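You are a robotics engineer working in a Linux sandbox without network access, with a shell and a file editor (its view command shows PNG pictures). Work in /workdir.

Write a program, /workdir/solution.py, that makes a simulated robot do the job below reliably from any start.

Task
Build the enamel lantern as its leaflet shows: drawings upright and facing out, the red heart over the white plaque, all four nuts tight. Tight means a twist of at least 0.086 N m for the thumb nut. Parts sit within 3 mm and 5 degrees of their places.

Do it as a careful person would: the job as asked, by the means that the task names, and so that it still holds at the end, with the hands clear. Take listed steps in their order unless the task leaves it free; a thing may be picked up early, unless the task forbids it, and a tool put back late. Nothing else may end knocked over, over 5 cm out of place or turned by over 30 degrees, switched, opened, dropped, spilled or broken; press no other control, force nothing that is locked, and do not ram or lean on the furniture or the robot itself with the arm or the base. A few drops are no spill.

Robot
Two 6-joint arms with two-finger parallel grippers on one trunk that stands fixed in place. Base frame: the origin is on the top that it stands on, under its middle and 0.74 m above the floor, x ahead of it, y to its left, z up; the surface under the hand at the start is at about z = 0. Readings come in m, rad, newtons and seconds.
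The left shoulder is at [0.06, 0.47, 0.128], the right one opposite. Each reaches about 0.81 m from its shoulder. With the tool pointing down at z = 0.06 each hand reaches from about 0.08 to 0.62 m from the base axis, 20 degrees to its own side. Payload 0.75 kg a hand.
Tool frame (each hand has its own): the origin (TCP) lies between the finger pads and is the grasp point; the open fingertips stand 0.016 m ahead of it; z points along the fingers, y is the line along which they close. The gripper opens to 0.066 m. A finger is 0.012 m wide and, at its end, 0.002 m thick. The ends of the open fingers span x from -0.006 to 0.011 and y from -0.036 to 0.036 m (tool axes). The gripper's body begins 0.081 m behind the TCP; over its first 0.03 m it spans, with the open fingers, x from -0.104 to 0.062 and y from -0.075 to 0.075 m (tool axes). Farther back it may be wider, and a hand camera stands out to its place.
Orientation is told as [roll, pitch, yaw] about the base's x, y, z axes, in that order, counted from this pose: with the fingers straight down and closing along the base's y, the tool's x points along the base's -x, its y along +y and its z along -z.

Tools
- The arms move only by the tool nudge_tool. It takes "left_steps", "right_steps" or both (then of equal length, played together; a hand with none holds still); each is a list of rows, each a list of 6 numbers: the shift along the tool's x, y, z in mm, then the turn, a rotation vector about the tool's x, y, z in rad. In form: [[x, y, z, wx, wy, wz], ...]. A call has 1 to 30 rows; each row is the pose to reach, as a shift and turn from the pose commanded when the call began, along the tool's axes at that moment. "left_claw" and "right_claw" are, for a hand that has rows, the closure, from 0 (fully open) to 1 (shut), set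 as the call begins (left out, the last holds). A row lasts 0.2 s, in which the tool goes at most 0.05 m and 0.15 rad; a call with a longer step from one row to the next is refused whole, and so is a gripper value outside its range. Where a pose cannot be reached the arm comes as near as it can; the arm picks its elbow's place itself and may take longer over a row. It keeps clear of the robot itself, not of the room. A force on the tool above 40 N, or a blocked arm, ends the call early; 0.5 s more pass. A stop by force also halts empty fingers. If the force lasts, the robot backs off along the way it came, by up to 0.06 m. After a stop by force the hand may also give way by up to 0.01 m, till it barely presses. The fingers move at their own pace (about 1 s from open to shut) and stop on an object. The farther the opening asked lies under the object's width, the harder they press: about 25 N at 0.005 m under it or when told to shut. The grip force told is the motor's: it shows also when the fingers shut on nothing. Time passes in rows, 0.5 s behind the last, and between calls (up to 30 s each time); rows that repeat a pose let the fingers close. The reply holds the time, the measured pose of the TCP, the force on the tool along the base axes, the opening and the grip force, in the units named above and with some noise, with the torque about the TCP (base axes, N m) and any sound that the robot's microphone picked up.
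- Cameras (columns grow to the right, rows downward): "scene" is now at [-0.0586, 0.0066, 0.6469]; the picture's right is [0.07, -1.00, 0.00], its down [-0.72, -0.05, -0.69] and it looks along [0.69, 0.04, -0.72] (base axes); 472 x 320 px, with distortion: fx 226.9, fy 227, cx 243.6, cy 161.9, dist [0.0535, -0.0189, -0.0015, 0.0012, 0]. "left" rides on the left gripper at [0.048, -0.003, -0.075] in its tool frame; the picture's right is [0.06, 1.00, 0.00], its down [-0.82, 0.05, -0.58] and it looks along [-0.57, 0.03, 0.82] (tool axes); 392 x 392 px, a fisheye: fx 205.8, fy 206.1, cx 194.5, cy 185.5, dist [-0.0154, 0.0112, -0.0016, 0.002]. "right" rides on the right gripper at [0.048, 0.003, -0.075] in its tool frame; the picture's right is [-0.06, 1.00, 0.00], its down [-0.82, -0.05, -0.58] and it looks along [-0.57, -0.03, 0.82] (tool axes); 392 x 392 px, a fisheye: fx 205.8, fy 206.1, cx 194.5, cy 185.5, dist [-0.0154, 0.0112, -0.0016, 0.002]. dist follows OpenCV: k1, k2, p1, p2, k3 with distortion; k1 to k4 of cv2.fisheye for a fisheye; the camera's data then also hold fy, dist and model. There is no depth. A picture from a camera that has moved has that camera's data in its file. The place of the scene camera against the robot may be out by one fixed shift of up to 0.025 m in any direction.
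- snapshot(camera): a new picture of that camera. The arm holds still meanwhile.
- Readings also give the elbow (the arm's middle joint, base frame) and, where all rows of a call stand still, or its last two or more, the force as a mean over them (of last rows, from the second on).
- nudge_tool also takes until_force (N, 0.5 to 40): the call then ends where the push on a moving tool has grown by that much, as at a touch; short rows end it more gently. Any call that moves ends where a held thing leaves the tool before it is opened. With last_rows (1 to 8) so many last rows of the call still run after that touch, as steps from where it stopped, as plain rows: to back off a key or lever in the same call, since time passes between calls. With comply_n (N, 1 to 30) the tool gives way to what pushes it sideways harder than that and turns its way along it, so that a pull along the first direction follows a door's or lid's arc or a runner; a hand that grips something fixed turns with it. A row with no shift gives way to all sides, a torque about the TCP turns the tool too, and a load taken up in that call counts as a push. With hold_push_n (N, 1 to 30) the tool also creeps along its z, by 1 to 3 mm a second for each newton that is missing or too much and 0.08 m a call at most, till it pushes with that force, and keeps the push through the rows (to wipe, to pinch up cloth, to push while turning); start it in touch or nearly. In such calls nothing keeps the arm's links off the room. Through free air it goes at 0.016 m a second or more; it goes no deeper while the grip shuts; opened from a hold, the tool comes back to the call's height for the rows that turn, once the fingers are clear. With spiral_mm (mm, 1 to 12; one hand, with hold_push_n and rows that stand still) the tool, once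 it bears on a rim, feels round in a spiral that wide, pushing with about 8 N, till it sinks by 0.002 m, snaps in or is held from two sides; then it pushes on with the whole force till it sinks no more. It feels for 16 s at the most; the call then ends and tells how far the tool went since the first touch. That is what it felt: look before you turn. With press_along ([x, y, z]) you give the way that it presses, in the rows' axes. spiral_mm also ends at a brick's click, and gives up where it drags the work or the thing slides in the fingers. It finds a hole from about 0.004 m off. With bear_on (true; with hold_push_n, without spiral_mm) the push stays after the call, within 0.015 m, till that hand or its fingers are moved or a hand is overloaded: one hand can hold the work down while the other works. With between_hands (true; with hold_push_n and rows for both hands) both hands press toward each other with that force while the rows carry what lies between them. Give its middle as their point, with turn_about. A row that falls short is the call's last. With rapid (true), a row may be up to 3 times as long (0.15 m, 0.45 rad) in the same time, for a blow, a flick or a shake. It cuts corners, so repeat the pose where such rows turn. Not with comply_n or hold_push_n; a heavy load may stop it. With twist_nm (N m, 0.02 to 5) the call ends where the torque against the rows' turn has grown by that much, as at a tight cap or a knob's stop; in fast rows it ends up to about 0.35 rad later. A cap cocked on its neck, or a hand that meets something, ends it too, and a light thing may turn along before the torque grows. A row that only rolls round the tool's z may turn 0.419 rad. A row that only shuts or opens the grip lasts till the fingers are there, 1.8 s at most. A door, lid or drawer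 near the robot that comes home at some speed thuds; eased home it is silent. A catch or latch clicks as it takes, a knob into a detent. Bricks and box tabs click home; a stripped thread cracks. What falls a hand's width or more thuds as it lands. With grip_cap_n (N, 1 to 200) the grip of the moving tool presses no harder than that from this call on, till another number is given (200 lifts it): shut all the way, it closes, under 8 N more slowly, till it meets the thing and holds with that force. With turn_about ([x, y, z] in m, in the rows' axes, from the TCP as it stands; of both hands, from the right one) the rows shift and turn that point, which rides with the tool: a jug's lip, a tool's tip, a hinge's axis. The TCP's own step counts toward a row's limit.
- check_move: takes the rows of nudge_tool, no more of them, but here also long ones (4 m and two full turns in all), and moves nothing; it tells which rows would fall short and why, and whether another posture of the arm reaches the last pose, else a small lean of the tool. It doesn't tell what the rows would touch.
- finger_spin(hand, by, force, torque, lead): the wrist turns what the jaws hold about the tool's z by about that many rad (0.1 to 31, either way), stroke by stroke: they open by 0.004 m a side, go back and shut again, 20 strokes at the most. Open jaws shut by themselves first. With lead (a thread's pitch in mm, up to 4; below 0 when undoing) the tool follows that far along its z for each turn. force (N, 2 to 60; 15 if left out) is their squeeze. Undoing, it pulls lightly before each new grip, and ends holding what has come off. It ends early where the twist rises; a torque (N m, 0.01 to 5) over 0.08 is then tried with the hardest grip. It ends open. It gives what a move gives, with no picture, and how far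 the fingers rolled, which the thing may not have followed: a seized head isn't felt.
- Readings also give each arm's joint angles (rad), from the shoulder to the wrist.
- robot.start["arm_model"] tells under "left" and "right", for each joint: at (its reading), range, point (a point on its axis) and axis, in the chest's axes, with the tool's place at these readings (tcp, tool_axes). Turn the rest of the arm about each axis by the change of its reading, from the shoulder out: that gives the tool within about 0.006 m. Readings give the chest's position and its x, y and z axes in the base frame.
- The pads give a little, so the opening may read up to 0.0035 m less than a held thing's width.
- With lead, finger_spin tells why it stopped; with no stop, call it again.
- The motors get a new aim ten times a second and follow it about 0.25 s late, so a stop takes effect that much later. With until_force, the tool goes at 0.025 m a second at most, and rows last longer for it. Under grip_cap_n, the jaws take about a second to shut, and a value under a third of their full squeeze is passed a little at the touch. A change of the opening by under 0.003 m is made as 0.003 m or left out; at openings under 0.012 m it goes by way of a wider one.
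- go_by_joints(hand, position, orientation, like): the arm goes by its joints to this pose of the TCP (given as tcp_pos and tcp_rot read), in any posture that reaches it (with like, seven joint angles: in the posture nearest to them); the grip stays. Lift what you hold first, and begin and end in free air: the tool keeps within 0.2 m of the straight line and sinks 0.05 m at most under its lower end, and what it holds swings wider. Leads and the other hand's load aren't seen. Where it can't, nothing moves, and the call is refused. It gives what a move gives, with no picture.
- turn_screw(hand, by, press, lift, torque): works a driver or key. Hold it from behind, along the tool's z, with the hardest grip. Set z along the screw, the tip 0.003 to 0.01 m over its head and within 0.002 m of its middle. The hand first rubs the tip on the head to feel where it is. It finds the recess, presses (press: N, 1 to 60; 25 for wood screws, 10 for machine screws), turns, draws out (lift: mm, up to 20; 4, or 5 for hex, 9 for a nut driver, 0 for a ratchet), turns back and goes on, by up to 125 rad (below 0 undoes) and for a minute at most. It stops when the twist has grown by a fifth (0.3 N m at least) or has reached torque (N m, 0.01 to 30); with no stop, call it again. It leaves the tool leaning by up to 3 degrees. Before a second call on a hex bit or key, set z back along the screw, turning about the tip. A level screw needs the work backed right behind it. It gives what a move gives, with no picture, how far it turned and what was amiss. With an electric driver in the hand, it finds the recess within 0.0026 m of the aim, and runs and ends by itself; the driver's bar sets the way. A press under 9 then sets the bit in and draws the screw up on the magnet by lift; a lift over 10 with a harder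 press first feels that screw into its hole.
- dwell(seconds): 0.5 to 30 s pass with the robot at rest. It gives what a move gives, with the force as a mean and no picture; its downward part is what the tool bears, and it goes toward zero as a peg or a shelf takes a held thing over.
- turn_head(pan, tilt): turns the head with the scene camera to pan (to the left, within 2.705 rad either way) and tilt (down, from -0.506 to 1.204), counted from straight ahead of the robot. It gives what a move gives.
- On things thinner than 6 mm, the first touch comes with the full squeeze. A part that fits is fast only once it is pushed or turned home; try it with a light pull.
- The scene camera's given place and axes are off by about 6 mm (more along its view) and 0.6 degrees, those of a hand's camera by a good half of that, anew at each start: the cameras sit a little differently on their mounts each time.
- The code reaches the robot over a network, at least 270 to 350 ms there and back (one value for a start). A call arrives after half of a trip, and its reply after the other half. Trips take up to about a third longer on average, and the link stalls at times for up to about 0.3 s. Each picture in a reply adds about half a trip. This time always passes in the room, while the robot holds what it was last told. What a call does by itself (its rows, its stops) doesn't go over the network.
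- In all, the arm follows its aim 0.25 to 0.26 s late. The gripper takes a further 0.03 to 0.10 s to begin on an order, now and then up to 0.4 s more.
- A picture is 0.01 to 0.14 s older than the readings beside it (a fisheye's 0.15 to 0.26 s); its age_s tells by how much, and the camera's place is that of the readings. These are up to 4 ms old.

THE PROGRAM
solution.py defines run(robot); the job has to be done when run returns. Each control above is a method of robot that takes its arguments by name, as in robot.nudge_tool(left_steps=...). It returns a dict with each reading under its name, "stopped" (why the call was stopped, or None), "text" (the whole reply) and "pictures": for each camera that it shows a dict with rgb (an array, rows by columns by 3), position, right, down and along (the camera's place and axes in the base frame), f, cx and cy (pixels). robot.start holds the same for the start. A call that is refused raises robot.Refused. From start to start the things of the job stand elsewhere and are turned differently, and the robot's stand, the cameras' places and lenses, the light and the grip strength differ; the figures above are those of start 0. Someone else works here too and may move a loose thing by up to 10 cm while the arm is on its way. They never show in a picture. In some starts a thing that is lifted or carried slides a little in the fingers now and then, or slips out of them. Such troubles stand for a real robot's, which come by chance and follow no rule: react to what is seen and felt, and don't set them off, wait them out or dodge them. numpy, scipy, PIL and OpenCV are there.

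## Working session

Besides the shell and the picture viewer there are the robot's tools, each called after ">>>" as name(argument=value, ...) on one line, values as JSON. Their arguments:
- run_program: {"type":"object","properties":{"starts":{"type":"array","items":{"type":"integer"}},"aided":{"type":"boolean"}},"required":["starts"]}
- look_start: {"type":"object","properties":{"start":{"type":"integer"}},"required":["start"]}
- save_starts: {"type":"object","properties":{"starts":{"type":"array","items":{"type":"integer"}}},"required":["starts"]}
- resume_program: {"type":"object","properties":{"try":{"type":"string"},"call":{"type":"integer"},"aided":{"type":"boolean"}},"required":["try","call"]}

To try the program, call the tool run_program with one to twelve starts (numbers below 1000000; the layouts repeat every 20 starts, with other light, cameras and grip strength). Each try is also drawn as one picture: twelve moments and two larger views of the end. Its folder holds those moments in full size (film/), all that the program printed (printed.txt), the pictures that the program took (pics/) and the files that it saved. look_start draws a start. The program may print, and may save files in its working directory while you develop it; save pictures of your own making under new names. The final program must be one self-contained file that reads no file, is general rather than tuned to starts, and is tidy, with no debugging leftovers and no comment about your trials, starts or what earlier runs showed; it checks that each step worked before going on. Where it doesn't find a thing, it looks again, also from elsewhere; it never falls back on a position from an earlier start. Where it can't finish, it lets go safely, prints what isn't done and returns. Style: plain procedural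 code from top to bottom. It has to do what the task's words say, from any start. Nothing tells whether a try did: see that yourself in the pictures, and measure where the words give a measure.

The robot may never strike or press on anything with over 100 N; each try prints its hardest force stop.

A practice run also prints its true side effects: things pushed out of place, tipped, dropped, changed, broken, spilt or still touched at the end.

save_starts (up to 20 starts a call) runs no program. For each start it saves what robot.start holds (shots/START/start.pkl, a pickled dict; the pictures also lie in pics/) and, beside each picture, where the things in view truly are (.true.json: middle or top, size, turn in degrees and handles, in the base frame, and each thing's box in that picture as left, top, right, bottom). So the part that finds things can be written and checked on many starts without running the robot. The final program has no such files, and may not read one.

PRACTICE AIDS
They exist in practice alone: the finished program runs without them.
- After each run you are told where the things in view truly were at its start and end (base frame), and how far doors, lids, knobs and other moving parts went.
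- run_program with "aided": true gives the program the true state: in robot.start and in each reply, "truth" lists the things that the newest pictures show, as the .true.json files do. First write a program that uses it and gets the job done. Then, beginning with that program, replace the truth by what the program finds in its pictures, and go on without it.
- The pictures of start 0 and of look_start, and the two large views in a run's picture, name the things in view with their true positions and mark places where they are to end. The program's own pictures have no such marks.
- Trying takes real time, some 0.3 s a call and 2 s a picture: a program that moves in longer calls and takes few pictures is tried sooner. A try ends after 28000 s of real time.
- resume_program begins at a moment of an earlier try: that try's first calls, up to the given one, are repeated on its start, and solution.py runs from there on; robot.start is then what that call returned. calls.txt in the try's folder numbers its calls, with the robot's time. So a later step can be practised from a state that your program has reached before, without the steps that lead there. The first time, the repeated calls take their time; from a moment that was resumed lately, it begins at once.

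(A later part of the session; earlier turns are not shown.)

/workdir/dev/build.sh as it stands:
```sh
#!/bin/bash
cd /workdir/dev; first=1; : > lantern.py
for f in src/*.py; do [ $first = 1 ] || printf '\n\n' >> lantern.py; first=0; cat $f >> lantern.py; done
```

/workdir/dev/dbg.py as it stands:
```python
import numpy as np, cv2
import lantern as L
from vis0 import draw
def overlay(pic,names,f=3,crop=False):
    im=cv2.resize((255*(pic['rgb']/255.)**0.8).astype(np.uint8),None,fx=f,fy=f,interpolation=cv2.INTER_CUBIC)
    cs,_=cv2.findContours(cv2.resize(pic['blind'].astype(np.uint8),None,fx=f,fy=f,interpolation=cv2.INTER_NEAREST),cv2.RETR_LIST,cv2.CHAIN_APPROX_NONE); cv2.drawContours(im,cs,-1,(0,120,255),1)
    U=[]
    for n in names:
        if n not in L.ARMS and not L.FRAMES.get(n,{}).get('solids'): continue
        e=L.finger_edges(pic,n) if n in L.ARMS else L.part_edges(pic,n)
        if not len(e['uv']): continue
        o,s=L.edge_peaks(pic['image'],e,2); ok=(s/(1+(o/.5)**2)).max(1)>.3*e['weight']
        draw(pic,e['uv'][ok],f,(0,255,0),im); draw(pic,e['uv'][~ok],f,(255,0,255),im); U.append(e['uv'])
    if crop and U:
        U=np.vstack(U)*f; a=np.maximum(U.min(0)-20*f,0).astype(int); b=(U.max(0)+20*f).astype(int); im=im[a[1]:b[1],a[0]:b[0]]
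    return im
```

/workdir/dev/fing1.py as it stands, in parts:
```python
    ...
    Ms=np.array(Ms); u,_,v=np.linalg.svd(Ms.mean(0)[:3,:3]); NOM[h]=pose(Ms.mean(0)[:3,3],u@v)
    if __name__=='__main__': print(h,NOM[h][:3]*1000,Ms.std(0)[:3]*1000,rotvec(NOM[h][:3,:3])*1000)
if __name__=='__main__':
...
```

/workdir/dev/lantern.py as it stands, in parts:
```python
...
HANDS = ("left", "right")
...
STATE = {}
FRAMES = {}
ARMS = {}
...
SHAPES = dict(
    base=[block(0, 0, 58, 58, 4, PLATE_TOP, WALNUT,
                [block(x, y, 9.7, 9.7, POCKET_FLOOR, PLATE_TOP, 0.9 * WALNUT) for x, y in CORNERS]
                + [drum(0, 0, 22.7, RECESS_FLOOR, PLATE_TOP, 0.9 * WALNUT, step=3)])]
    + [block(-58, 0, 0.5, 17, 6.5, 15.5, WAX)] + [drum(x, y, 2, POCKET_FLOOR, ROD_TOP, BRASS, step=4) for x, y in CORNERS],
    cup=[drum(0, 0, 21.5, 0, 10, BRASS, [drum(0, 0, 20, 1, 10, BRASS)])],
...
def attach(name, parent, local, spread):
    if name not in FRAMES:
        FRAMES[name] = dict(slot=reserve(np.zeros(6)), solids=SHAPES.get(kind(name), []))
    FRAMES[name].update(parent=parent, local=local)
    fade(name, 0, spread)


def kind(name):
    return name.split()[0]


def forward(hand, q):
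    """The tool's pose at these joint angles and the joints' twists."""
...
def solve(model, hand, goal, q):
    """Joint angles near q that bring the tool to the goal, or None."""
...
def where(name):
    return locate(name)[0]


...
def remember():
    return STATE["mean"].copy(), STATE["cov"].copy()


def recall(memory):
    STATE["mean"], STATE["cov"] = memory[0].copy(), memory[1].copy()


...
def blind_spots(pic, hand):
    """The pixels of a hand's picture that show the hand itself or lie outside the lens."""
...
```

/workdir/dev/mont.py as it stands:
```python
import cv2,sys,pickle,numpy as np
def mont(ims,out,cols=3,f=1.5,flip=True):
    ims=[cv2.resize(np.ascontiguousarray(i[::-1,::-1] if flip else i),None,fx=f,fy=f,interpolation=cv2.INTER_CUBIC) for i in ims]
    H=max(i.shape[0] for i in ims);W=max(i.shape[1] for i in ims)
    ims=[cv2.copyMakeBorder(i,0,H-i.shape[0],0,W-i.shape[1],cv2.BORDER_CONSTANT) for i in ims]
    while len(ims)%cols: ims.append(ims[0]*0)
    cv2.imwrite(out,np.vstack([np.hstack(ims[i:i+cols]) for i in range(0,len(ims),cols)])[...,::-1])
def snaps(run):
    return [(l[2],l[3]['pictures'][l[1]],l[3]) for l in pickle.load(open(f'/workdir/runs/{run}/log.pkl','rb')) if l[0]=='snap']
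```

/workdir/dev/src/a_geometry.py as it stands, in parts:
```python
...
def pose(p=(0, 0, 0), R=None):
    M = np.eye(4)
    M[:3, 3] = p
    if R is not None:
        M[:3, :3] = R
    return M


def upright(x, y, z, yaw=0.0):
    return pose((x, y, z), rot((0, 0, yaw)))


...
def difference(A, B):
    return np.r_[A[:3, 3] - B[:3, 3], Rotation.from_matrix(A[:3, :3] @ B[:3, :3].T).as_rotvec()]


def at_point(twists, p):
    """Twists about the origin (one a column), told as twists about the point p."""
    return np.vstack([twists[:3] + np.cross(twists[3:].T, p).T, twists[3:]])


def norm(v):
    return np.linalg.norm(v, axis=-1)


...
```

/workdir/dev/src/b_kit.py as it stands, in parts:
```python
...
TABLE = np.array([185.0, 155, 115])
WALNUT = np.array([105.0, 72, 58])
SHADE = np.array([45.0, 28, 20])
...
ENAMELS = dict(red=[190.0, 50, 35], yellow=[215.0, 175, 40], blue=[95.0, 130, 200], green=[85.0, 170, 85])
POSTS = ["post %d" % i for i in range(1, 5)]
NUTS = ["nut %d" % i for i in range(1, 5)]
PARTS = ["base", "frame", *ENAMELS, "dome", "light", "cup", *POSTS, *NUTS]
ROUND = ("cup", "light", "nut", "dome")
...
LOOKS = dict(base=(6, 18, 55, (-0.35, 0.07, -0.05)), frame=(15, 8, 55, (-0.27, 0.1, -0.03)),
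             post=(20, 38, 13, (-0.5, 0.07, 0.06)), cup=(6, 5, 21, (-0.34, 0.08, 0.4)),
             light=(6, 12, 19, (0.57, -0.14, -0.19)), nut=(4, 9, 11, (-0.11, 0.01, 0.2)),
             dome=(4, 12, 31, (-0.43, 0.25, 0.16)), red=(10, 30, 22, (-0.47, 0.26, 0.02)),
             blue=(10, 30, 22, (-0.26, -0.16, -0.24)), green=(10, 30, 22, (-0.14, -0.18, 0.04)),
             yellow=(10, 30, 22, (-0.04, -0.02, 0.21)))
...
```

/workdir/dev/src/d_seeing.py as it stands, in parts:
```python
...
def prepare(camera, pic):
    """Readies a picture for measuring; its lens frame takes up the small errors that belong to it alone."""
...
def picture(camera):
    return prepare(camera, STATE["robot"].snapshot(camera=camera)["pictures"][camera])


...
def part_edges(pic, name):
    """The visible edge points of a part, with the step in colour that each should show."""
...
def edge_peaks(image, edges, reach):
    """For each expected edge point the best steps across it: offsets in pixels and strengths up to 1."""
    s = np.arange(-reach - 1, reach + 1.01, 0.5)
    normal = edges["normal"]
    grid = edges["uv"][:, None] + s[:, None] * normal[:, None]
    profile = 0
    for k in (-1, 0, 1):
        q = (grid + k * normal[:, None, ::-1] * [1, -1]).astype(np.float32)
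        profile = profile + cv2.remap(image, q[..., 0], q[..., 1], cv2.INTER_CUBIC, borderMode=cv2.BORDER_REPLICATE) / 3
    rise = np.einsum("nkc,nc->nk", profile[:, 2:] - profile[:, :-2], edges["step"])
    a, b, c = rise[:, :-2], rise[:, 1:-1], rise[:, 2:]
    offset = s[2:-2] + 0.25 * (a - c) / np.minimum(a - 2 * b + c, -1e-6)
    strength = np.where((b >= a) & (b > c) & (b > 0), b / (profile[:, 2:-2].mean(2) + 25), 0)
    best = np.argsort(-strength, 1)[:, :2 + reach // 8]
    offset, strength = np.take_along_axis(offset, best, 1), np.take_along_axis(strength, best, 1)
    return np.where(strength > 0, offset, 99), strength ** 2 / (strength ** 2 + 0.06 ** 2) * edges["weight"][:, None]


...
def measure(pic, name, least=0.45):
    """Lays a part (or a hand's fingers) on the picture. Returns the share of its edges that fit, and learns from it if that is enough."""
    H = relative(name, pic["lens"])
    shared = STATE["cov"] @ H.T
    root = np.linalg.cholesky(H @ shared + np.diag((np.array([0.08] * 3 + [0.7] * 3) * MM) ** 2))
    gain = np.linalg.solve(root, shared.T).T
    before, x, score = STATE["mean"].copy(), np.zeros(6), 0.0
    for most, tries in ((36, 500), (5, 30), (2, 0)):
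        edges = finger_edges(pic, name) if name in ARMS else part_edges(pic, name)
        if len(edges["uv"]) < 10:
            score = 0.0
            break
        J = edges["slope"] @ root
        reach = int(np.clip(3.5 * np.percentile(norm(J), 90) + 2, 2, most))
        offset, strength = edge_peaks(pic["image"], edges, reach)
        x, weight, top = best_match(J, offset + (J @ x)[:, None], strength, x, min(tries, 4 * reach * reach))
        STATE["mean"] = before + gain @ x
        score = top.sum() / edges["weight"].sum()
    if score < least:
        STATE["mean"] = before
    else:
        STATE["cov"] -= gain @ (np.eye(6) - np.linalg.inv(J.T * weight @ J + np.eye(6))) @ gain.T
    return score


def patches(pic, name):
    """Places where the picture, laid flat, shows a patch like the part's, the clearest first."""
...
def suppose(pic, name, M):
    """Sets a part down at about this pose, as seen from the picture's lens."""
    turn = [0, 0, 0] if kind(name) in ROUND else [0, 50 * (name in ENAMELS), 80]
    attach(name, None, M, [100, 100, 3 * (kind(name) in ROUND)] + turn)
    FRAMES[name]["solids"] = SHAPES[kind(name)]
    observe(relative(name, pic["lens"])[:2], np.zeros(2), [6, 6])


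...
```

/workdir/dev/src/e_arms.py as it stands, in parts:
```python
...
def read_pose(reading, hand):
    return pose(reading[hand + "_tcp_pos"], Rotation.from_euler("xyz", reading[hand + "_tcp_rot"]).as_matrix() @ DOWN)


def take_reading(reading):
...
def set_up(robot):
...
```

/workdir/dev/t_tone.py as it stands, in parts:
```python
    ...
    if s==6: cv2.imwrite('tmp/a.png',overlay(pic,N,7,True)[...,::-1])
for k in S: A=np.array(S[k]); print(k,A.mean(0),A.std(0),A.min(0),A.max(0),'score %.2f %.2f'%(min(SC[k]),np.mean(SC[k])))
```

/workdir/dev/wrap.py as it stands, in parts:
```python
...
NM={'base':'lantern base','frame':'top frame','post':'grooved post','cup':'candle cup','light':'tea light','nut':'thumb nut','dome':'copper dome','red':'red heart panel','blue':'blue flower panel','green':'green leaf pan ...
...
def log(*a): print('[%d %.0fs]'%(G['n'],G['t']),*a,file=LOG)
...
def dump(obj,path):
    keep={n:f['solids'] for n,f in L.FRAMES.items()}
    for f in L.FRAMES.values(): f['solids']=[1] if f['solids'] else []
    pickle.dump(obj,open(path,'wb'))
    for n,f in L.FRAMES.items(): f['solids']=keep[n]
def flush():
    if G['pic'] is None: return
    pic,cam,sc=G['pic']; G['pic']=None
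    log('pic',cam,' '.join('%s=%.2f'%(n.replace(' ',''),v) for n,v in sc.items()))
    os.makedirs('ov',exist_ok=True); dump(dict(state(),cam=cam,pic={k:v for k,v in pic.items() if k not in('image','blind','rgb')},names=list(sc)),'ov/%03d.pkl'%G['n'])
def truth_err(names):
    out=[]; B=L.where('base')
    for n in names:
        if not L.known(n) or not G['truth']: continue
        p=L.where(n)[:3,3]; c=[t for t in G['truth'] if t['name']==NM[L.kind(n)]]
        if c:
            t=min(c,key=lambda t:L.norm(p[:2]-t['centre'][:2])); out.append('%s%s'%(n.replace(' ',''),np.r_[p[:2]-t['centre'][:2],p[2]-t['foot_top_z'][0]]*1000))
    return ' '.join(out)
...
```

```bash
cd /workdir; cat > dev/t_sag.py <<'E'
import sys; sys.path.insert(0,'/workdir/dev')
import pickle,types; from lantern import *
np.set_printoptions(precision=1,suppress=True,linewidth=200)
st=pickle.load(open('shots/0/start.pkl','rb')); set_up(types.SimpleNamespace(start=st))
print(st['left_tcp_rot'],st['right_tcp_rot'])
for l in pickle.load(open('runs/004_start0/log.pkl','rb')):
    if l[0]!='go': continue
    h=l[1]; A=pose(*l[2]); q0=ARMS[h]['q']; take_reading(l[3]); q=ARMS[h]['q']; qa=solve(forward,h,A,q)
    print(h[0],A[:3,3]*1000,'cart',difference(read_pose(l[3],h),A)*1000,'aim-q',(qa-q)*1000,np.sign(q-q0).astype(int),'q',q*10, 'vs read',(q-np.array(l[3][h+'_joint angles'])[JOINTS])*1000)
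E
python dev/t_sag.py
```

```text
[0.012, 0.014, 0.0] [-0.019, 0.011, 0.009]
r [ 250. -250.  250.] cart [ 0.8  0.8  1.5  5.  -1.   2. ] aim-q [ 2.  -1.1  6.  -2.5 -0.5  3.9] [-1 -1  1  1 -1 -1] q [ 8.6 -2.2 17.4  0.  16.3  8.5] vs read [-1.3 -0.6 -1.1  0.1  0.5 -2. ]
l [440. 245. 125.] cart [-4.3 -3.  -0.3  1.  11.   2. ] aim-q [-8.6  0.3 -1.5 -5.  -8.7 -9.5] [-1  1  1  1 -1 -1] q [ 5.4  3.2 14.9  0.1 13.5  5.4] vs read [ 0.4  0.5 -2.   2.4 -0.4  0.2]
l [480. 245. 125.] cart [-2.4 -1.  -1.6 -0.   9.   5. ] aim-q [-2.4 -0.8 -4.2 -4.4 -2.9 -6.7] [-1  1 -1 -1  1 -1] q [ 4.9  4.4 13.1  0.  14.1  5. ] vs read [ 0.4  1.5 -1.8  1.8  0.4 -1.3]
l [420. 215. 115.] cart [ 1.8  0.3 -4.9 10.6 11.   5.7] aim-q [  2.9 -17.8  10.   -2.3  -7.8   1.6] [ 1 -1  1 -1 -1  1] q [ 7.6  1.4 18.8 -4.7  8.2 10.4] vs read [ 0.7  1.4 -0.2  0.8 -1.6 -0.7]
l [420. 215. 125.] cart [-3.8 -0.4 -0.8  3.5  0.7 -3. ] aim-q [ -6.9   7.1 -13.4   2.6   3.8  -4.5] [-1  1 -1  1  1 -1] q [ 6.2  3.1 15.  -0.  13.3 -1.8] vs read [ 0.5 -0.9  0.3  0.3  0.4 -1.7]
l [440. 185. 125.] cart [ 1.2  3.9 -0.8  5.   7.  10. ] aim-q [ 8.2 -1.8  0.1 -0.2 -6.9 -1.8] [ 1  1 -1  1  1 -1] q [ 6.4  4.3 13.1 -0.  14.1 -9.3] vs read [ 0.7 -0.2 -1.1 -0.4  0.7  1.9]
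l [350. 300.  70.] cart [  1.2  -3.6   0.1   2.   -1.  -16. ] aim-q [-8.7 -8.3 11.2  2.6 -3.1  6. ] [-1 -1  1 -1 -1  1] q [ 5.4  0.7 20.3 -0.  10.4  5.2] vs read [ 0.   0.8 -2.  -0.1  3.5 -0.7]
l [350. 215.  50.] cart [-2.   2.8 -0.8  7.   3.  -0. ] aim-q [ 0.3  4.2 -9.4  3.8 -1.6 -1.6] [ 1  1 -1 -1 -1  1] q [ 7.2  2.4 18.8 -0.  10.3  7.2] vs read [-0.1  0.6  1.1 -1.2  1.2  0.7]
l [350. 135.  50.] cart [-0.1  2.9  1.5  7.   2.  -2. ] aim-q [ 2.7  4.9 -2.5  3.4 -9.   3.3] [ 1  1 -1  1  1  1] q [ 8.5  4.  16.2 -0.  11.3  8.5] vs read [-0.5 -0.4 -0.8  0.3  1.8 -0.2]
l [265. 185.  40.] cart [ 2.2  1.3 -1.  10.   4.   2. ] aim-q [  5.7  -8.4   8.    3.2 -10.    1.9] [ 1 -1  1  1 -1  1] q [ 9.4  1.7 20.2 -0.   9.6  9.4] vs read [-0.7 -0.1 -1.6  0.6  2.1 -2.2]
l [290. 185.  40.] cart [-2.7  0.6  1.3  5.  -2.   2. ] aim-q [ -7.3   6.9  -5.    5.6  -4.6 -12.5] [-1  1 -1 -1  1 -1] q [ 9.   2.  19.7 -0.   9.7  9. ] vs read [-0.   0.3 -0.6 -1.9 -0.1  0.9]
l [250. 185.  40.] cart [ 4.  -1.1  1.   4.1 -2.   1.8] aim-q [10.1 -5.5 11.5 -1.2 -3.4 13.3] [ 1 -1  1 -1 -1  1] q [13.   1.  22.7 -8.6  8.  19.2] vs read [-1.3  1.2 -1.   0.8  1.4  0.4]
l [250. 200. 200.] cart [-3.1  1.1 -2.5 12.  -9.  -1.9] aim-q [-14.5   4.7 -13.6  14.3   4.1 -14.1] [-1 -1 -1  1  1 -1] q [ 9.7 -1.  17.8 -0.1 14.6  9.7] vs read [-0.1  0.6 -0.8  0.4  1.9  0.6]
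l [330.  10. 140.] cart [ 0.6  4.9 -0.3 14.  -3.   0. ] aim-q [  2.    9.7 -18.4   9.7  -1.9   2.4] [ 1  1 -1  1  1  1] q [10.4  6.7  8.7 -0.1 16.2 10.4] vs read [-0.1  2.1 -4.   1.   2.3 -0.4]
l [370.  10. 140.] cart [-0.2  0.4 -1.5 12.   0.   5. ] aim-q [ -2.3 -11.   15.6   6.7 -14.5  -6.1] [-1  1 -1  1  1 -1] q [ 9.8  8.2  5.8 -0.1 17.5  9.8] vs read [ 1.   0.5 -1.4  1.   0.8  0. ]
l [290.  50. 135.] cart [ 3.6 -0.2 -9.7 18.4  4.1 10.9] aim-q [  4.2 -25.6   8.7   5.3  -1.3  -7.5] [ 1 -1  1  1 -1 -1] q [10.7  4.7 12.5 -0.1 14.4  2.8] vs read [-0.4 -0.5  0.4 -0.1 -0.5 -1.6]
l [240.  10. 135.] cart [ 2.3  3.1 -2.3 12.3 -2.   1.7] aim-q [ 4.4 -0.6 -7.6  3.8 -2.2  3.3] [ 1 -1  1 -1 -1  1] q [13.8  4.2 13.9 -5.2 12.9 15.2] vs read [-1.   1.2 -3.5  0.   0.8 -1. ]
l [230.  10.  60.] cart [ 4.4 -0.3  3.  -1.7 -6.   3. ] aim-q [ 7.   0.9  7.3  4.8 -4.1  4.4] [ 1  1  1 -1 -1  1] q [14.   4.9 15.1 -5.6 11.1 16.5] vs read [ 0.5  0.  -0.6  1.5  0.1 -0.2]
l [200.  10. 200.] cart [ -1.4   2.3  -6.8  21.  -12.   -1.9] aim-q [ -8.7  -0.8 -21.6  17.5   5.7  -5.5] [-1 -1 -1  1  1 -1] q [12.8  4.4 10.6 -0.2 16.5 12.8] vs read [-1.2  0.7 -2.6  0.3  1.3  0.8]
l [250. 300. 250.] cart [ 0.2 -4.8  2.7  2.  -9.   0. ] aim-q [-19.2  -8.2  16.    7.6  -2.6 -18.7] [-1 -1  1  1 -1 -1] q [ 7.5 -3.3 18.3 -0.1 16.4  7.5] vs read [ 0.   0.2 -1.2 -0.  -1.2  0.7]
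r [ 280. -175.   70.] cart [ 2.6  1.1  6.7 20.  -7.   2.1] aim-q [ 7.4 15.1  4.2 -7.5  0.8 13. ] [ 1  1  1  1 -1  1] q [ 9.2  1.4 19.2  0.1 10.7  9.2] vs read [-1.   0.4 -0.4  1.2  0.  -0.8]
r [ 320. -175.   70.] cart [-2.8  0.3  2.2  9.  -2.   0. ] aim-q [ -3.6  12.7 -10.3  -5.    5.8  -1.3] [-1  1 -1 -1  1 -1] q [ 8.5  2.2 18.2  0.1 10.9  8.5] vs read [-0.6 -1.   1.  -1.3 -0.8  2. ]
r [ 200. -175.   40.] cart [ 1.7  4.2  4.3 16.7 -1.2 -5.8] aim-q [ 5.2  5.7 12.9 -0.2 -2.1  1. ] [ 1 -1  1 -1 -1  1] q [ 15.8   1.6  22.9 -10.2  10.   23.1] vs read [-0.2 -1.2 -0.8  0.8  1.3 -0.8]
r [ 340. -130.   80.] cart [-2.5 -0.1  2.4  7.4 -6.  -3.9] aim-q [ -7.3   9.5  -7.4   6.8  -1.8 -16.8] [-1  1 -1  1 -1 -1] q [11.2  2.2 19.2 -7.4  8.6 15.8] vs read [-0.7 -0.2  2.  -0.3 -0.4  1. ]
r [ 340. -230.   80.] cart [-0.5  2.4 -1.   9.1 -0.1 -9.8] aim-q [ -5.3  -6.2   3.4   2.5   0.9 -20.8] [-1 -1  1 -1 -1 -1] q [ 9.7 -0.1 22.4 -8.   7.  15.5] vs read [-2.3 -0.4 -0.5  1.7 -0.1 -0.5]
r [ 380. -180.  130.] cart [-2.5 -1.7  1.2  9.   2.   3. ] aim-q [  2.8  13.7 -16.1  -8.3   6.9   7.7] [-1  1 -1  1  1 -1] q [ 7.3  2.7 15.4  0.1 13.3  7.3] vs read [ 0.   1.7 -0.9  1.8  1.  -0.9]
r [ 420. -180.  130.] cart [-4.1  1.1  0.9  7.   9.  -4. ] aim-q [ -2.6   7.5  -8.7 -11.3  -1.3  -4.6] [-1  1 -1  1  1 -1] q [ 6.8  3.8 13.8  0.1 13.9 -8.9] vs read [-0.3  0.1  1.8  0.7 -0.2 -1.1]
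r [ 450. -180.  130.] cart [-3.1  1.7  0.4  6.2  8.2 -3. ] aim-q [ -2.6   3.6  -4.5 -10.   -1.9  -4.3] [-1  1 -1 -1  1 -1] q [  6.4   4.6  12.4   0.1  14.4 -23.6] vs read [-0.2  0.2  1.4  0.4 -0.6 -1.3]
```

```bash
cd /workdir; cat > dev/t_sag.py <<'E'
import sys; sys.path.insert(0,'/workdir/dev')
import pickle,types; from lantern import *
np.set_printoptions(precision=1,suppress=True,linewidth=200)
st=pickle.load(open('shots/0/start.pkl','rb')); set_up(types.SimpleNamespace(start=st))
D={h:[] for h in HANDS}
for l in pickle.load(open('runs/004_start0/log.pkl','rb')):
    if l[0]!='go': continue
    h=l[1]; A=pose(*l[2]); q0=ARMS[h]['q']; take_reading(l[3]); q=ARMS[h]['q']; qa=solve(forward,h,A,q)
    Ji=np.linalg.inv(at_point(forward(h,q)[1],read_pose(st,h)[:3,3])); M,J=forward(h,q); g=at_point(J,M[:3,3])[2]
    D[h].append((qa-q,Ji,np.sign(q-q0),g))
for h in HANDS:
  for useD in (0,1):
    X=np.vstack([np.c_[Ji*useD*15,np.eye(6)*3,np.diag(s*FRICTION*500),np.diag(g)[:,1:3]*15] for y,Ji,s,g in D[h]]); Y=np.concatenate([y*1000-s*FRICTION*1000 for y,Ji,s,g in D[h]])
    w=np.tile(1/np.array([2,4,4,1.5,2,2]),len(D[h])); x=np.linalg.solve((X.T*w*w)@X+np.eye(X.shape[1]),(X.T*w*w)@Y)
    print(h,useD,'res',(Y-X@x).reshape(-1,6).std(0),'D',x[:6]*15,'lead',x[6:12]*3,'w',FRICTION*1000*(1+x[12:18]/2),'g',x[18:]*15)
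E
python dev/t_sag.py
```

```text
left 0 res [4.  7.  8.7 5.1 4.9 4.4] D [0. 0. 0. 0. 0. 0.] lead [-1.9  1.9  0.7  3.7 -3.6 -2.4] w [6.7 5.5 7.2 2.2 1.  6.2] g [11.8  3.2]
left 1 res [3.1 7.6 7.4 3.9 4.  3.5] D [ 0.8  0.2 -5.5  1.5 14.3  1.5] lead [-0.1 -2.7 -2.4 -6.2  5.2 -0.2] w [5.8 5.9 9.9 2.1 1.8 5.9] g [14.4 33.3]
right 0 res [3.  4.4 3.7 5.7 2.8 8.9] D [0. 0. 0. 0. 0. 0.] lead [ 1.9  2.6  0.2 -3.8  0.9  0.8] w [ 4.3  5.7  8.  -0.3  1.6  6. ] g [-4.5  5.7]
right 1 res [2.  5.4 4.1 3.1 3.  4.5] D [ 0.2  1.5 -1.3 -9.7  1.4  0.8] lead [ 0.   1.5  2.  -1.4 -8.2  2.5] w [5.4 5.6 7.6 1.4 1.2 8.2] g [  4.8 -11.9]
```

```bash
cd /workdir; df -h . | tail -1; cat > dev/ov.py <<'E'
"""usage: ov.py run call,call,.. [f] [crop u0,v0,u1,v1] [raw]"""
import sys,glob,pickle,os; sys.path.insert(0,'/workdir/dev')
import numpy as np,cv2, lantern as L, dbg
from mont import mont
np.set_printoptions(precision=2,suppress=True,linewidth=200)
def load(run,n):
    fs=sorted(glob.glob(f'/workdir/runs/{run}/ov/*.pkl'),key=lambda f:int(os.path.basename(f)[:-4])); ns=[int(os.path.basename(f)[:-4]) for f in fs]
    d=pickle.load(open(fs[ns.index(n)],'rb'))
    L.STATE.clear(); L.STATE.update(d['S']); L.FRAMES.clear(); L.FRAMES.update(d['F']); L.ARMS.clear(); L.ARMS.update(d['A'])
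    for k,f in L.FRAMES.items():
        if f['solids']: f['solids']=L.SHAPES[L.kind(k)]
    pic=d['pic']; pic['rgb']=cv2.imdecode(pic['png'],1)
    pic['image']=cv2.GaussianBlur(pic['rgb'].astype(np.float32),(0,0),0.6)
    pic['blind']=np.zeros(pic['rgb'].shape[:2],bool) if d['cam']=='scene' else L.blind_spots(pic,d['cam'])
    return pic,d
def calls(run): return sorted(int(os.path.basename(f)[:-4]) for f in glob.glob(f'/workdir/runs/{run}/ov/*.pkl'))
if __name__=='__main__':
    f=float(sys.argv[3]) if len(sys.argv)>3 else 2; ims=[]
    for item in sys.argv[2].split(','):
        run,n=(item.split(':') if ':' in item else (sys.argv[1],item))
        pic,d=load(run,int(n)); im=dbg.overlay(pic,[] if 'raw' in sys.argv else d['names'],f)
        if d['cam']!='scene': im=np.ascontiguousarray(im[::-1,::-1])
        if len(sys.argv)>4 and ',' in sys.argv[4]: a=(np.array(eval(sys.argv[4]))*f).astype(int); im=np.ascontiguousarray(im[a[1]:a[3],a[0]:a[2]])
        cv2.putText(im,str(n),(5,20),0,.7,(255,255,0),2); ims.append(im)
    mont(ims,'/workdir/tmp/a.png',cols=min(len(ims),max(1,1700//ims[0].shape[1])),f=1,flip=False)
E
python - <<'E'
p='/workdir/dev/wrap.py'; s=open(p).read()
s=s.replace("pic={k:v for k,v in pic.items() if k not in('image','blind','rgb')}","pic=dict({k:v for k,v in pic.items() if k not in('image','blind','rgb')},png=cv2.imencode('.png',pic['rgb'])[1])")
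open(p,'w').write(s)
import glob,pickle,cv2
for run in ('007_start0','007_start9'):
    P=[f for f in sorted(glob.glob(f'/workdir/runs/{run}/pics/*.png')) if '/000' not in f]
    for f,g in zip(sorted(glob.glob(f'/workdir/runs/{run}/ov/*.pkl')),P):
        d=pickle.load(open(f,'rb')); d['pic']['png']=cv2.imencode('.png',cv2.imread(g)[...,::-1])[1]; pickle.dump(d,open(f,'wb'))
E
python dev/ov.py 007_start9 10,007_start0:11 4 100,120,400,300
```

```text
/dev/vda        252G  1.8G   80G   3% /
```

View /workdir/tmp/a.png

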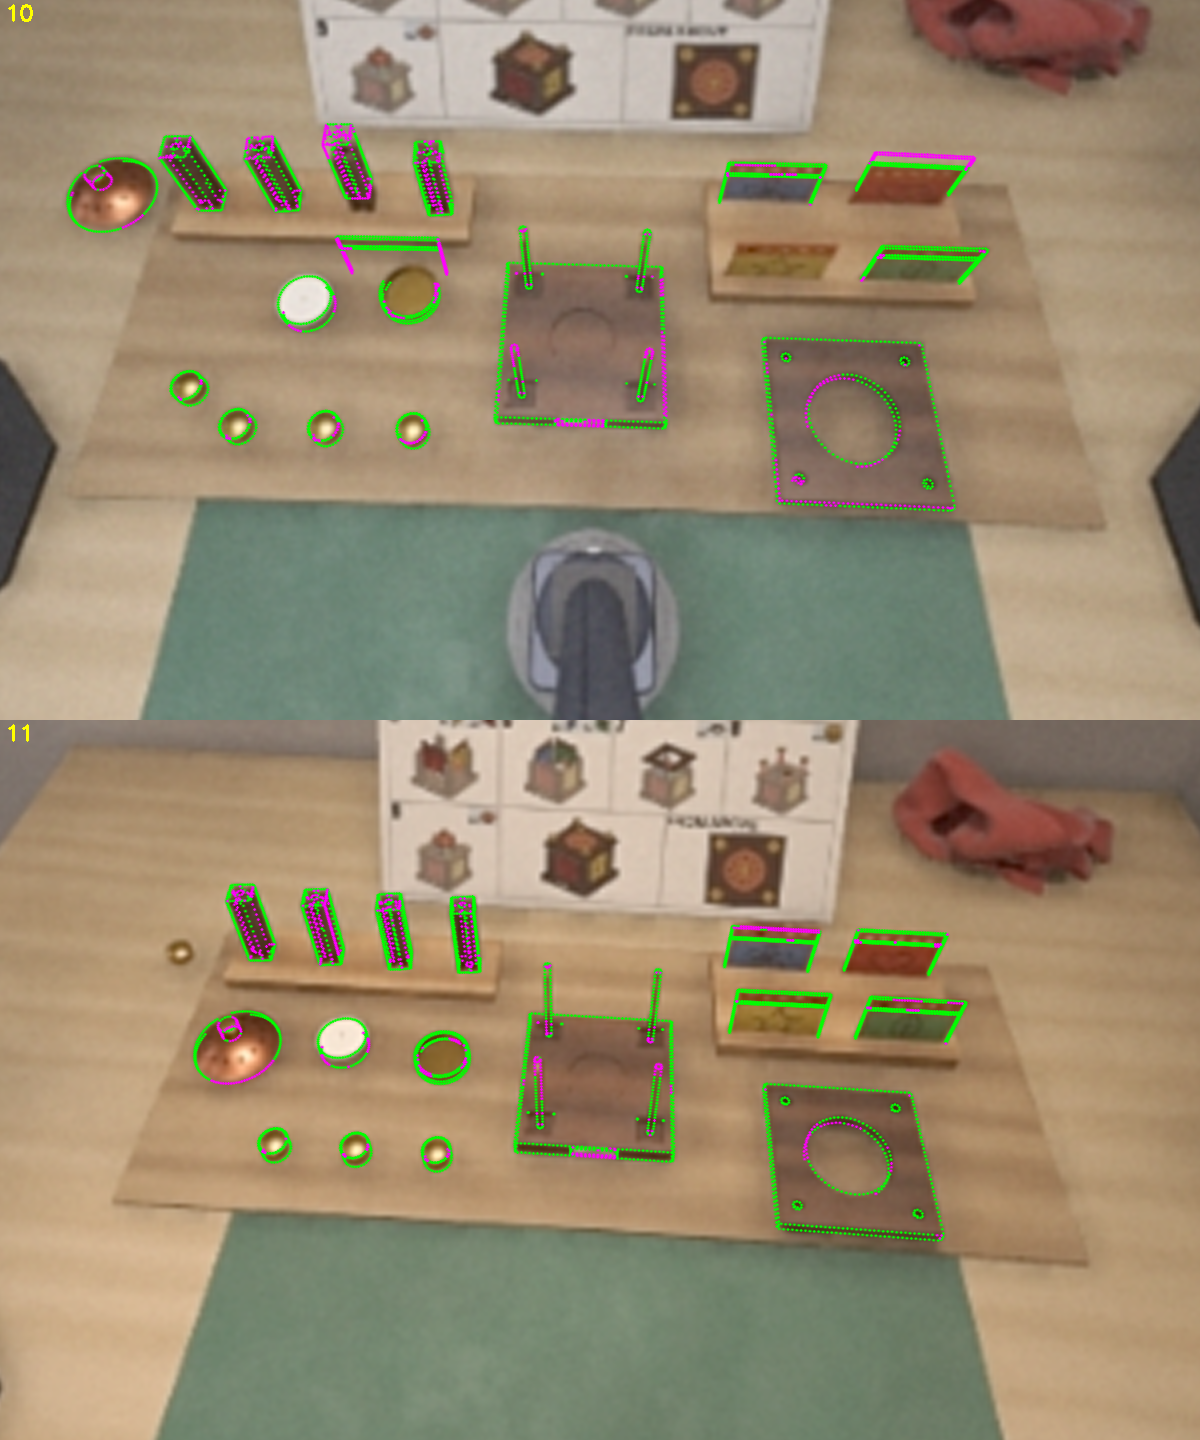

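```bash
cd /workdir; python - <<'E'
p='dev/src/b_kit.py'; s=open(p).read()
s=s.replace('''PARTS = ["base", "frame", *ENAMELS, "dome", "light", "cup", *POSTS, *NUTS]''','''PARTS = ["base", "frame", "dome", "light", "cup", "red", "blue", "green", "yellow", *POSTS, *NUTS]''')
open(p,'w').write(s)
p='dev/src/d_seeing.py'; s=open(p).read()
s=s.replace('''np.zeros(2), [6, 6])''','''np.zeros(2), [4 + LOOKS[kind(name)][1] / 4] * 2)''')
open(p,'w').write(s)
E
bash dev/build.sh; cat > dev/t_f2.py <<'E'
import sys; sys.path.insert(0,'/workdir/dev')
from ov import *; from lantern import *
for run,n,names in (('007_start9',10,['yellow','post 4','red']),('007_start0',11,['nut 4','yellow'])):
    pic,d=load(run,n)
    for name in names:
        print(run,name,where(name)[:3,3]); FRAMES[name]['solids']=[]
        for spot,c in zip(*patches(pic,name)):
            suppose(pic,name,pose(spot)); b=remember(); s=measure(pic,name,0); print('   ',spot*1000,'%.2f %.2f'%(c,s),where(name)[:3,3]*1000); recall(b); FRAMES[name]['solids']=[]
E
python dev/t_f2.py; python dev/ov.py 007_start0 14,16,19,24,26,29 1.44
```

```text
007_start9 yellow [0.2  0.14 0.01]
    [192.5 135.   10. ] 0.82 0.51 [204.48 152.11  10.  ]
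    [ 207.5 -125.    10. ] 0.51 0.65 [ 208.05 -134.27   10.  ]
    [ 207.5 -147.5   10. ] 0.51 0.65 [ 208.21 -134.49   10.  ]
    [512.5 185.   10. ] 0.48 0.40 [524.77 183.14  10.  ]
    [375.  25.  10.] 0.43 0.27 [414.35  51.17  10.  ]
    [102.5 275.   10. ] 0.28 0.17 [106.74 278.71  10.  ]
    [532.5  70.   10. ] 0.26 0.47 [527.73  58.5   10.  ]
    [502.5  70.   10. ] 0.26 0.47 [524.81  58.09  10.  ]
    [ 315. -145.   10.] 0.26 0.31 [ 305.65 -144.     10.  ]
    [ 95. 220.  10.] 0.26 0.14 [ 84.31 212.95  10.  ]
007_start9 post 4 [0.28 0.19 0.02]
    [255. 285.  20.] 1.04 0.00 [267.99 297.87  20.  ]
    [252.5 227.5  20. ] 1.00 0.57 [266.92 238.54  20.  ]
    [257.5 115.   20. ] 0.99 0.55 [268.68 118.47  20.  ]
    [272.5 242.5  20. ] 0.98 0.55 [268.34 239.38  20.  ]
    [252.5 172.5  20. ] 0.97 0.51 [268.31 178.56  20.  ]
    [277.5 185.   20. ] 0.94 0.50 [269.72 179.18  20.  ]
    [387.5  32.5  20. ] 0.90 0.28 [379.06  28.97  20.  ]
    [382.5  70.   20. ] 0.85 0.28 [378.89  29.27  20.  ]
    [ 345.  -112.5   20. ] 0.83 0.38 [365.27 -72.    20.  ]
    [347.5  45.   20. ] 0.82 0.27 [360.55  28.25  20.  ]
007_start9 red [ 0.29 -0.24  0.01]
    [ 277.5 -232.5   10. ] 0.93 0.50 [ 285.54 -241.42   10.  ]
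    [390.  60.  10.] 0.72 0.28 [395.37  56.03  10.  ]
    [502.5 210.   10. ] 0.69 0.30 [497.56 208.55  10.  ]
    [ 400.  -372.5   10. ] 0.60 0.23 [ 392.17 -378.57   10.  ]
    [ 535. -345.   10.] 0.55 0.21 [ 514.43 -344.06   10.  ]
    [ 395. -110.   10.] 0.52 0.61 [ 398.61 -101.81   10.  ]
    [265.  367.5  10. ] 0.50 0.23 [271.99 372.63  10.  ]
    [370. -90.  10.] 0.47 0.61 [ 396.88 -101.59   10.  ]
    [ 457.5 -450.    10. ] 0.44 0.11 [ 462.2  -449.56   10.  ]
    [ 470. -295.   10.] 0.42 0.22 [ 462.56 -299.55   10.  ]
007_start0 nut 4 [0.56 0.02 0.  ]Traceback (most recent call last):
  File "/workdir/dev/t_f2.py", line 8, in <module>
    suppose(pic,name,pose(spot)); b=remember(); s=measure(pic,name,0); print('   ',spot*1000,'%.2f %.2f'%(c,s),where(name)[:3,3]*1000); recall(b); FRAMES[name]['solids']=[]
                                                  ~~~~~~~^^^^^^^^^^^^
  File "/workdir/dev/lantern.py", line 519, in measure
    STATE["cov"] -= gain @ (np.eye(6) - np.linalg.inv(J.T * weight @ J + np.eye(6))) @ gain.T
                                                      ^
UnboundLocalError: cannot access local variable 'J' where it is not associated with a value
```

View /workdir/tmp/a.png

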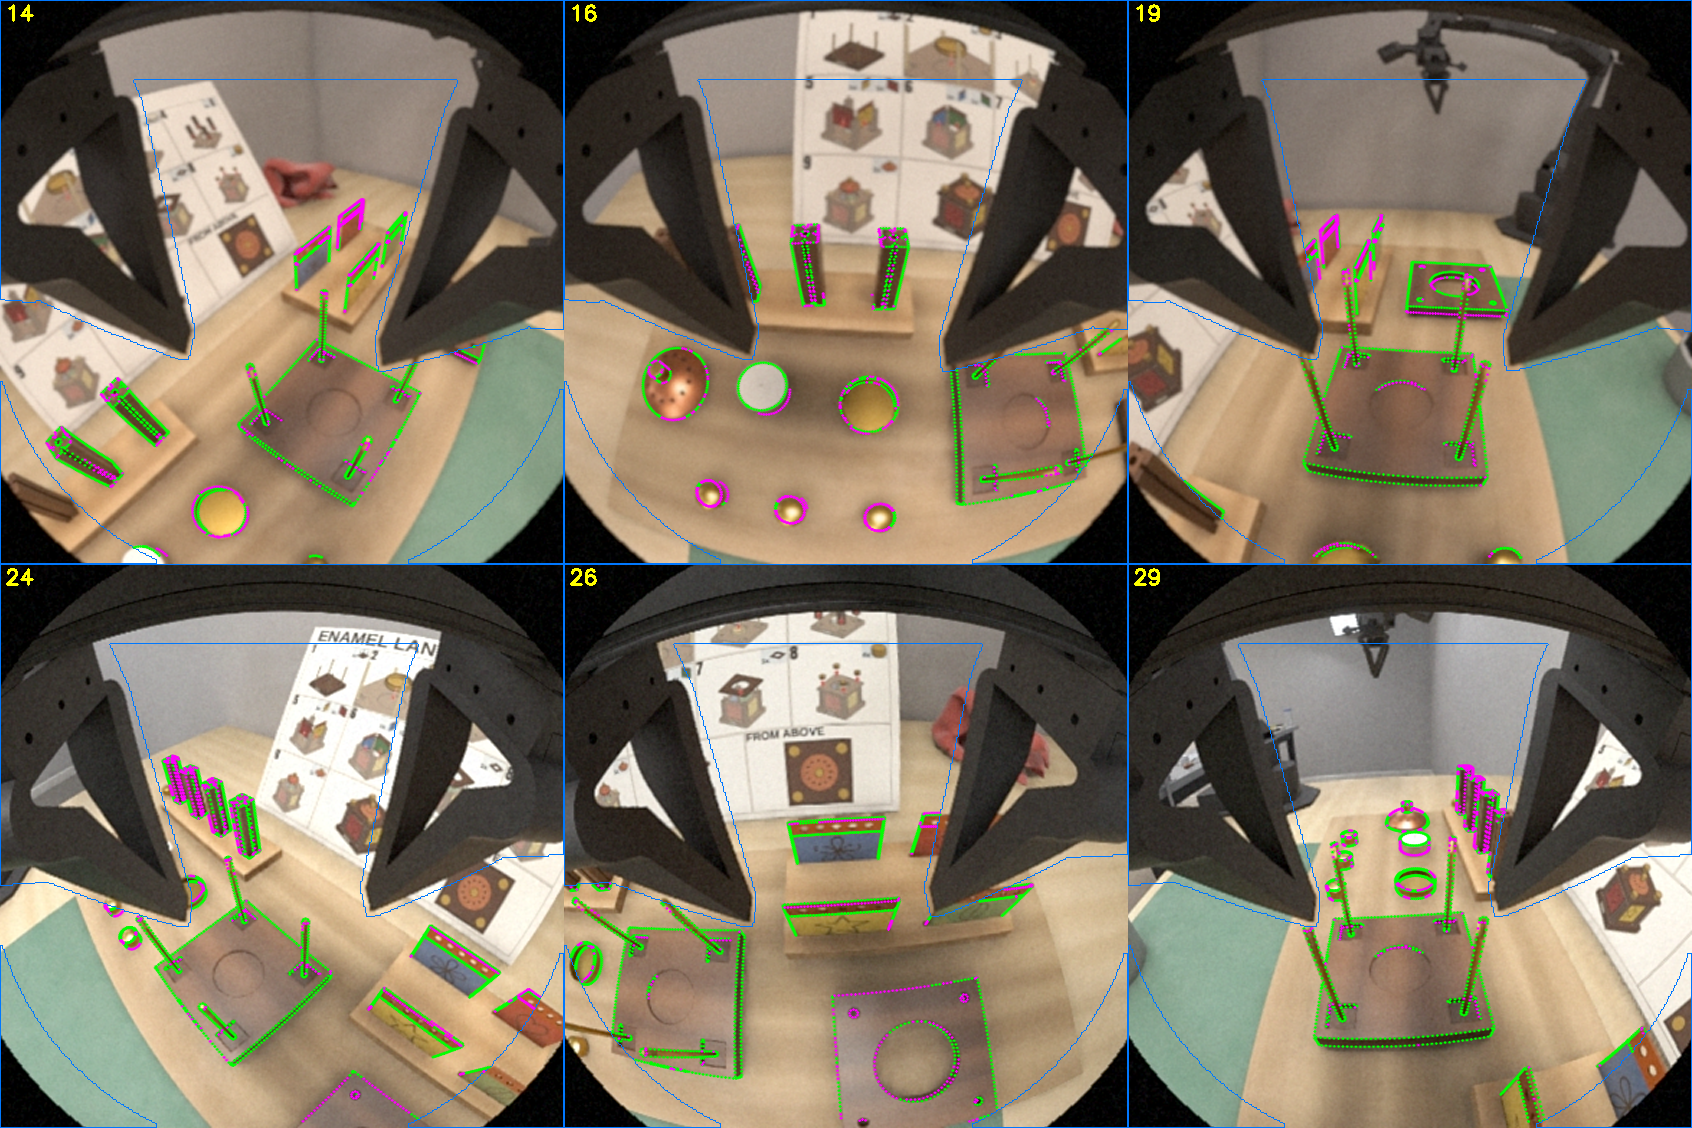

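```bash
cd /workdir; python - <<'E'
p='dev/src/d_seeing.py'; s=open(p).read()
a=s.index('    rise = np.einsum'); b=s.index('    best = np.argsort(-strength')
s=s[:a]+'''    rise = profile[:, 2:] - profile[:, :-2]
    tint = rise - rise.mean(2, keepdims=True) * profile[:, 1:-1] / (profile[:, 1:-1].mean(2, keepdims=True) + 1)
    size = np.sqrt((rise ** 2 + 3 * tint ** 2).sum(2))
    a, b, c = size[:, :-2], size[:, 1:-1], size[:, 2:]
    offset = s[2:-2] + 0.25 * (a - c) / np.minimum(a - 2 * b + c, -1e-6)
    change, shade = rise[:, 1:-1] / (profile[:, 2:-2] + 25), edges["step"].mean(1, keepdims=True)
    hue = edges["step"] - shade
    strength = np.hypot(1.7 * np.maximum(change.mean(2) * np.sign(shade), 0),
                        2.5 * np.maximum(np.einsum("nkc,nc->nk", change, hue / (norm(hue)[:, None] + 0.03)), 0))
    strength = np.where((b >= a) & (b > c), strength, 0)
'''+s[b:]
s=s.replace('''            score = 0.0
            break
''','''            STATE["mean"] = before
            return 0.0
''')
open(p,'w').write(s)
p='dev/src/b_kit.py'; s=open(p).read()
s=s.replace("WALNUT = np.array([105.0, 72, 58])","WALNUT = np.array([105.0, 76, 68])")
open(p,'w').write(s)
E
bash dev/build.sh; cat > dev/rep4.py <<'E'
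import sys; sys.path.insert(0,'/workdir/dev')
import pickle,json,types; from lantern import *; import dbg; from mont import mont
from wrap import NM
np.set_printoptions(precision=1,suppress=True,linewidth=200)
def replay(cb=None,verbose=False):
    st=pickle.load(open('/workdir/shots/0/start.pkl','rb')); T=json.load(open('/workdir/shots/0/pics/000_scene.true.json'))['things']
    set_up(types.SimpleNamespace(start=st))
    for h in HANDS: measure(prepare(h,st['pictures'][h]),h)
    for k,nm in NM.items():
        for i,t in enumerate([t for t in T if t['name']==nm]):
            n=k+(' %d'%(i+1) if k in('post','nut') else ''); attach(n,None,upright(*t['centre'][:2],round(t['foot_top_z'][0],3)),[.4,.4,0,0,50*(k in ENAMELS),5]); FRAMES[n]['solids']=SHAPES[k]
    k=0
    for l in pickle.load(open('/workdir/runs/004_start0/log.pkl','rb')):
        if l[0]=='go': take_reading(l[3]); continue
        pic=prepare(l[1],l[3]['pictures'][l[1]]); sc={}
        for n in ['base','frame']+POSTS+PARTS[2:9]+NUTS[:3]: sc[n]=measure(pic,n)
        if verbose: print(k,' '.join('%s=%.2f'%(n,v) for n,v in sc.items() if v))
        if cb: cb(k,pic,sc)
        k+=1
if __name__=='__main__':
    ims=[]; sel=eval(sys.argv[1])
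    def cb(k,pic,sc):
        for kk,n in sel:
            if kk==k:
                uv=part_edges(pic,n)['uv']; c=((uv.min(0)+uv.max(0))/2); r=(uv.max(0)-uv.min(0)).max()/2+8; f=int(200/r)+1
                raw=dbg.overlay(pic,[],f); im=dbg.overlay(pic,[n],f); a=np.maximum((c-r)*f,0).astype(int); b=((c+r)*f).astype(int)
                ims.extend([cv2.resize(x[a[1]:b[1],a[0]:b[0]],(400,400)) for x in(im,)])
    replay(cb,len(sys.argv)>2); mont(ims,'/workdir/tmp/a.png',cols=4,f=1)
E
python dev/rep4.py "[(5,'dome'),(6,'dome'),(10,'dome'),(6,'light'),(10,'light'),(7,'cup'),(9,'cup'),(8,'nut 2'),(9,'nut 2'),(10,'nut 2'),(1,'post 3'),(2,'post 2'),(16,'frame'),(19,'yellow'),(22,'blue'),(15,'base')]" v
```

```text
0 post 1=0.67 post 2=0.74 post 3=0.61 post 4=0.64 dome=0.46 light=0.51 cup=0.62
1 post 1=0.57 post 2=0.71 post 3=0.69 post 4=0.72
2 post 1=0.66 post 2=0.50 post 3=0.53 post 4=0.65
3 base=0.70 post 1=0.52 post 2=0.59 post 3=0.66 post 4=0.66 dome=0.78 light=0.36 cup=0.57 nut 1=0.53
4 base=0.61 frame=0.47 post 1=0.63 post 2=0.51 post 3=0.56 dome=0.49 light=0.38 red=0.64 blue=0.43 green=0.55 yellow=0.49 nut 2=0.55 nut 3=0.67
5 post 3=0.06 post 4=0.07 dome=0.07 light=0.07 cup=0.50 nut 3=0.39
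6 post 1=0.02 post 2=0.02 post 3=0.04 dome=0.06 light=0.23 cup=0.50 nut 2=0.20
7 base=0.74 post 1=0.02 post 2=0.02 dome=0.05 light=0.12 cup=0.32
8 post 1=0.06 post 2=0.02 post 3=0.12 light=0.07 cup=0.36 nut 1=0.38 nut 2=0.39 nut 3=0.20
9 base=0.11 post 1=0.05 post 2=0.02 post 3=0.33 light=0.10 cup=0.40 nut 1=0.60 nut 2=0.21 nut 3=0.21
10 base=0.53 post 1=0.06 post 2=0.07 post 3=0.13 dome=0.18 light=0.16 cup=0.42 nut 1=0.47 nut 2=0.37 nut 3=0.14
11 base=0.37 frame=0.62 dome=0.06 light=0.14 cup=0.46 nut 1=0.26 nut 2=0.32
12 base=0.48 frame=0.58 post 2=0.08 post 3=0.03 post 4=0.15 dome=0.02 light=0.18 cup=0.54 green=0.76 yellow=0.62
13 base=0.49 frame=0.55 post 1=0.02 post 2=0.03 light=0.29 cup=0.52 red=0.34 blue=0.50 green=0.54 yellow=0.57 nut 1=0.33
14 base=0.57 frame=0.53 post 3=0.04 post 4=0.02 dome=0.07 light=0.20 cup=0.44 blue=0.46 nut 1=0.28 nut 2=0.27
15 base=0.45 frame=0.10 light=0.29 blue=0.52 yellow=0.73 nut 1=0.21 nut 2=0.22
16 base=0.77 frame=0.53 red=0.33 blue=0.58 green=0.37 yellow=0.50
17 base=0.77 frame=0.42 red=0.38 blue=0.66 green=0.38 yellow=0.46
18 base=0.76 frame=0.44 red=0.78 blue=0.71 green=0.44 yellow=0.30
19 base=0.77 frame=0.57 red=0.42 blue=0.36 green=0.37 yellow=0.45
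20 frame=0.61 red=0.40 green=0.34 yellow=0.50
21 base=0.83 frame=0.50 red=0.48 blue=0.68 green=0.53 yellow=0.60
22 base=0.70 frame=0.51 post 1=0.11 post 2=0.02 post 3=0.05 post 4=0.03 dome=0.19 light=0.21 cup=0.61 red=0.11 blue=0.56 green=0.55 yellow=0.50 nut 1=0.48 nut 2=0.45 nut 3=0.49
23 base=0.83 frame=0.67 post 1=0.01 red=0.31 blue=0.63 green=0.56 yellow=0.59
```

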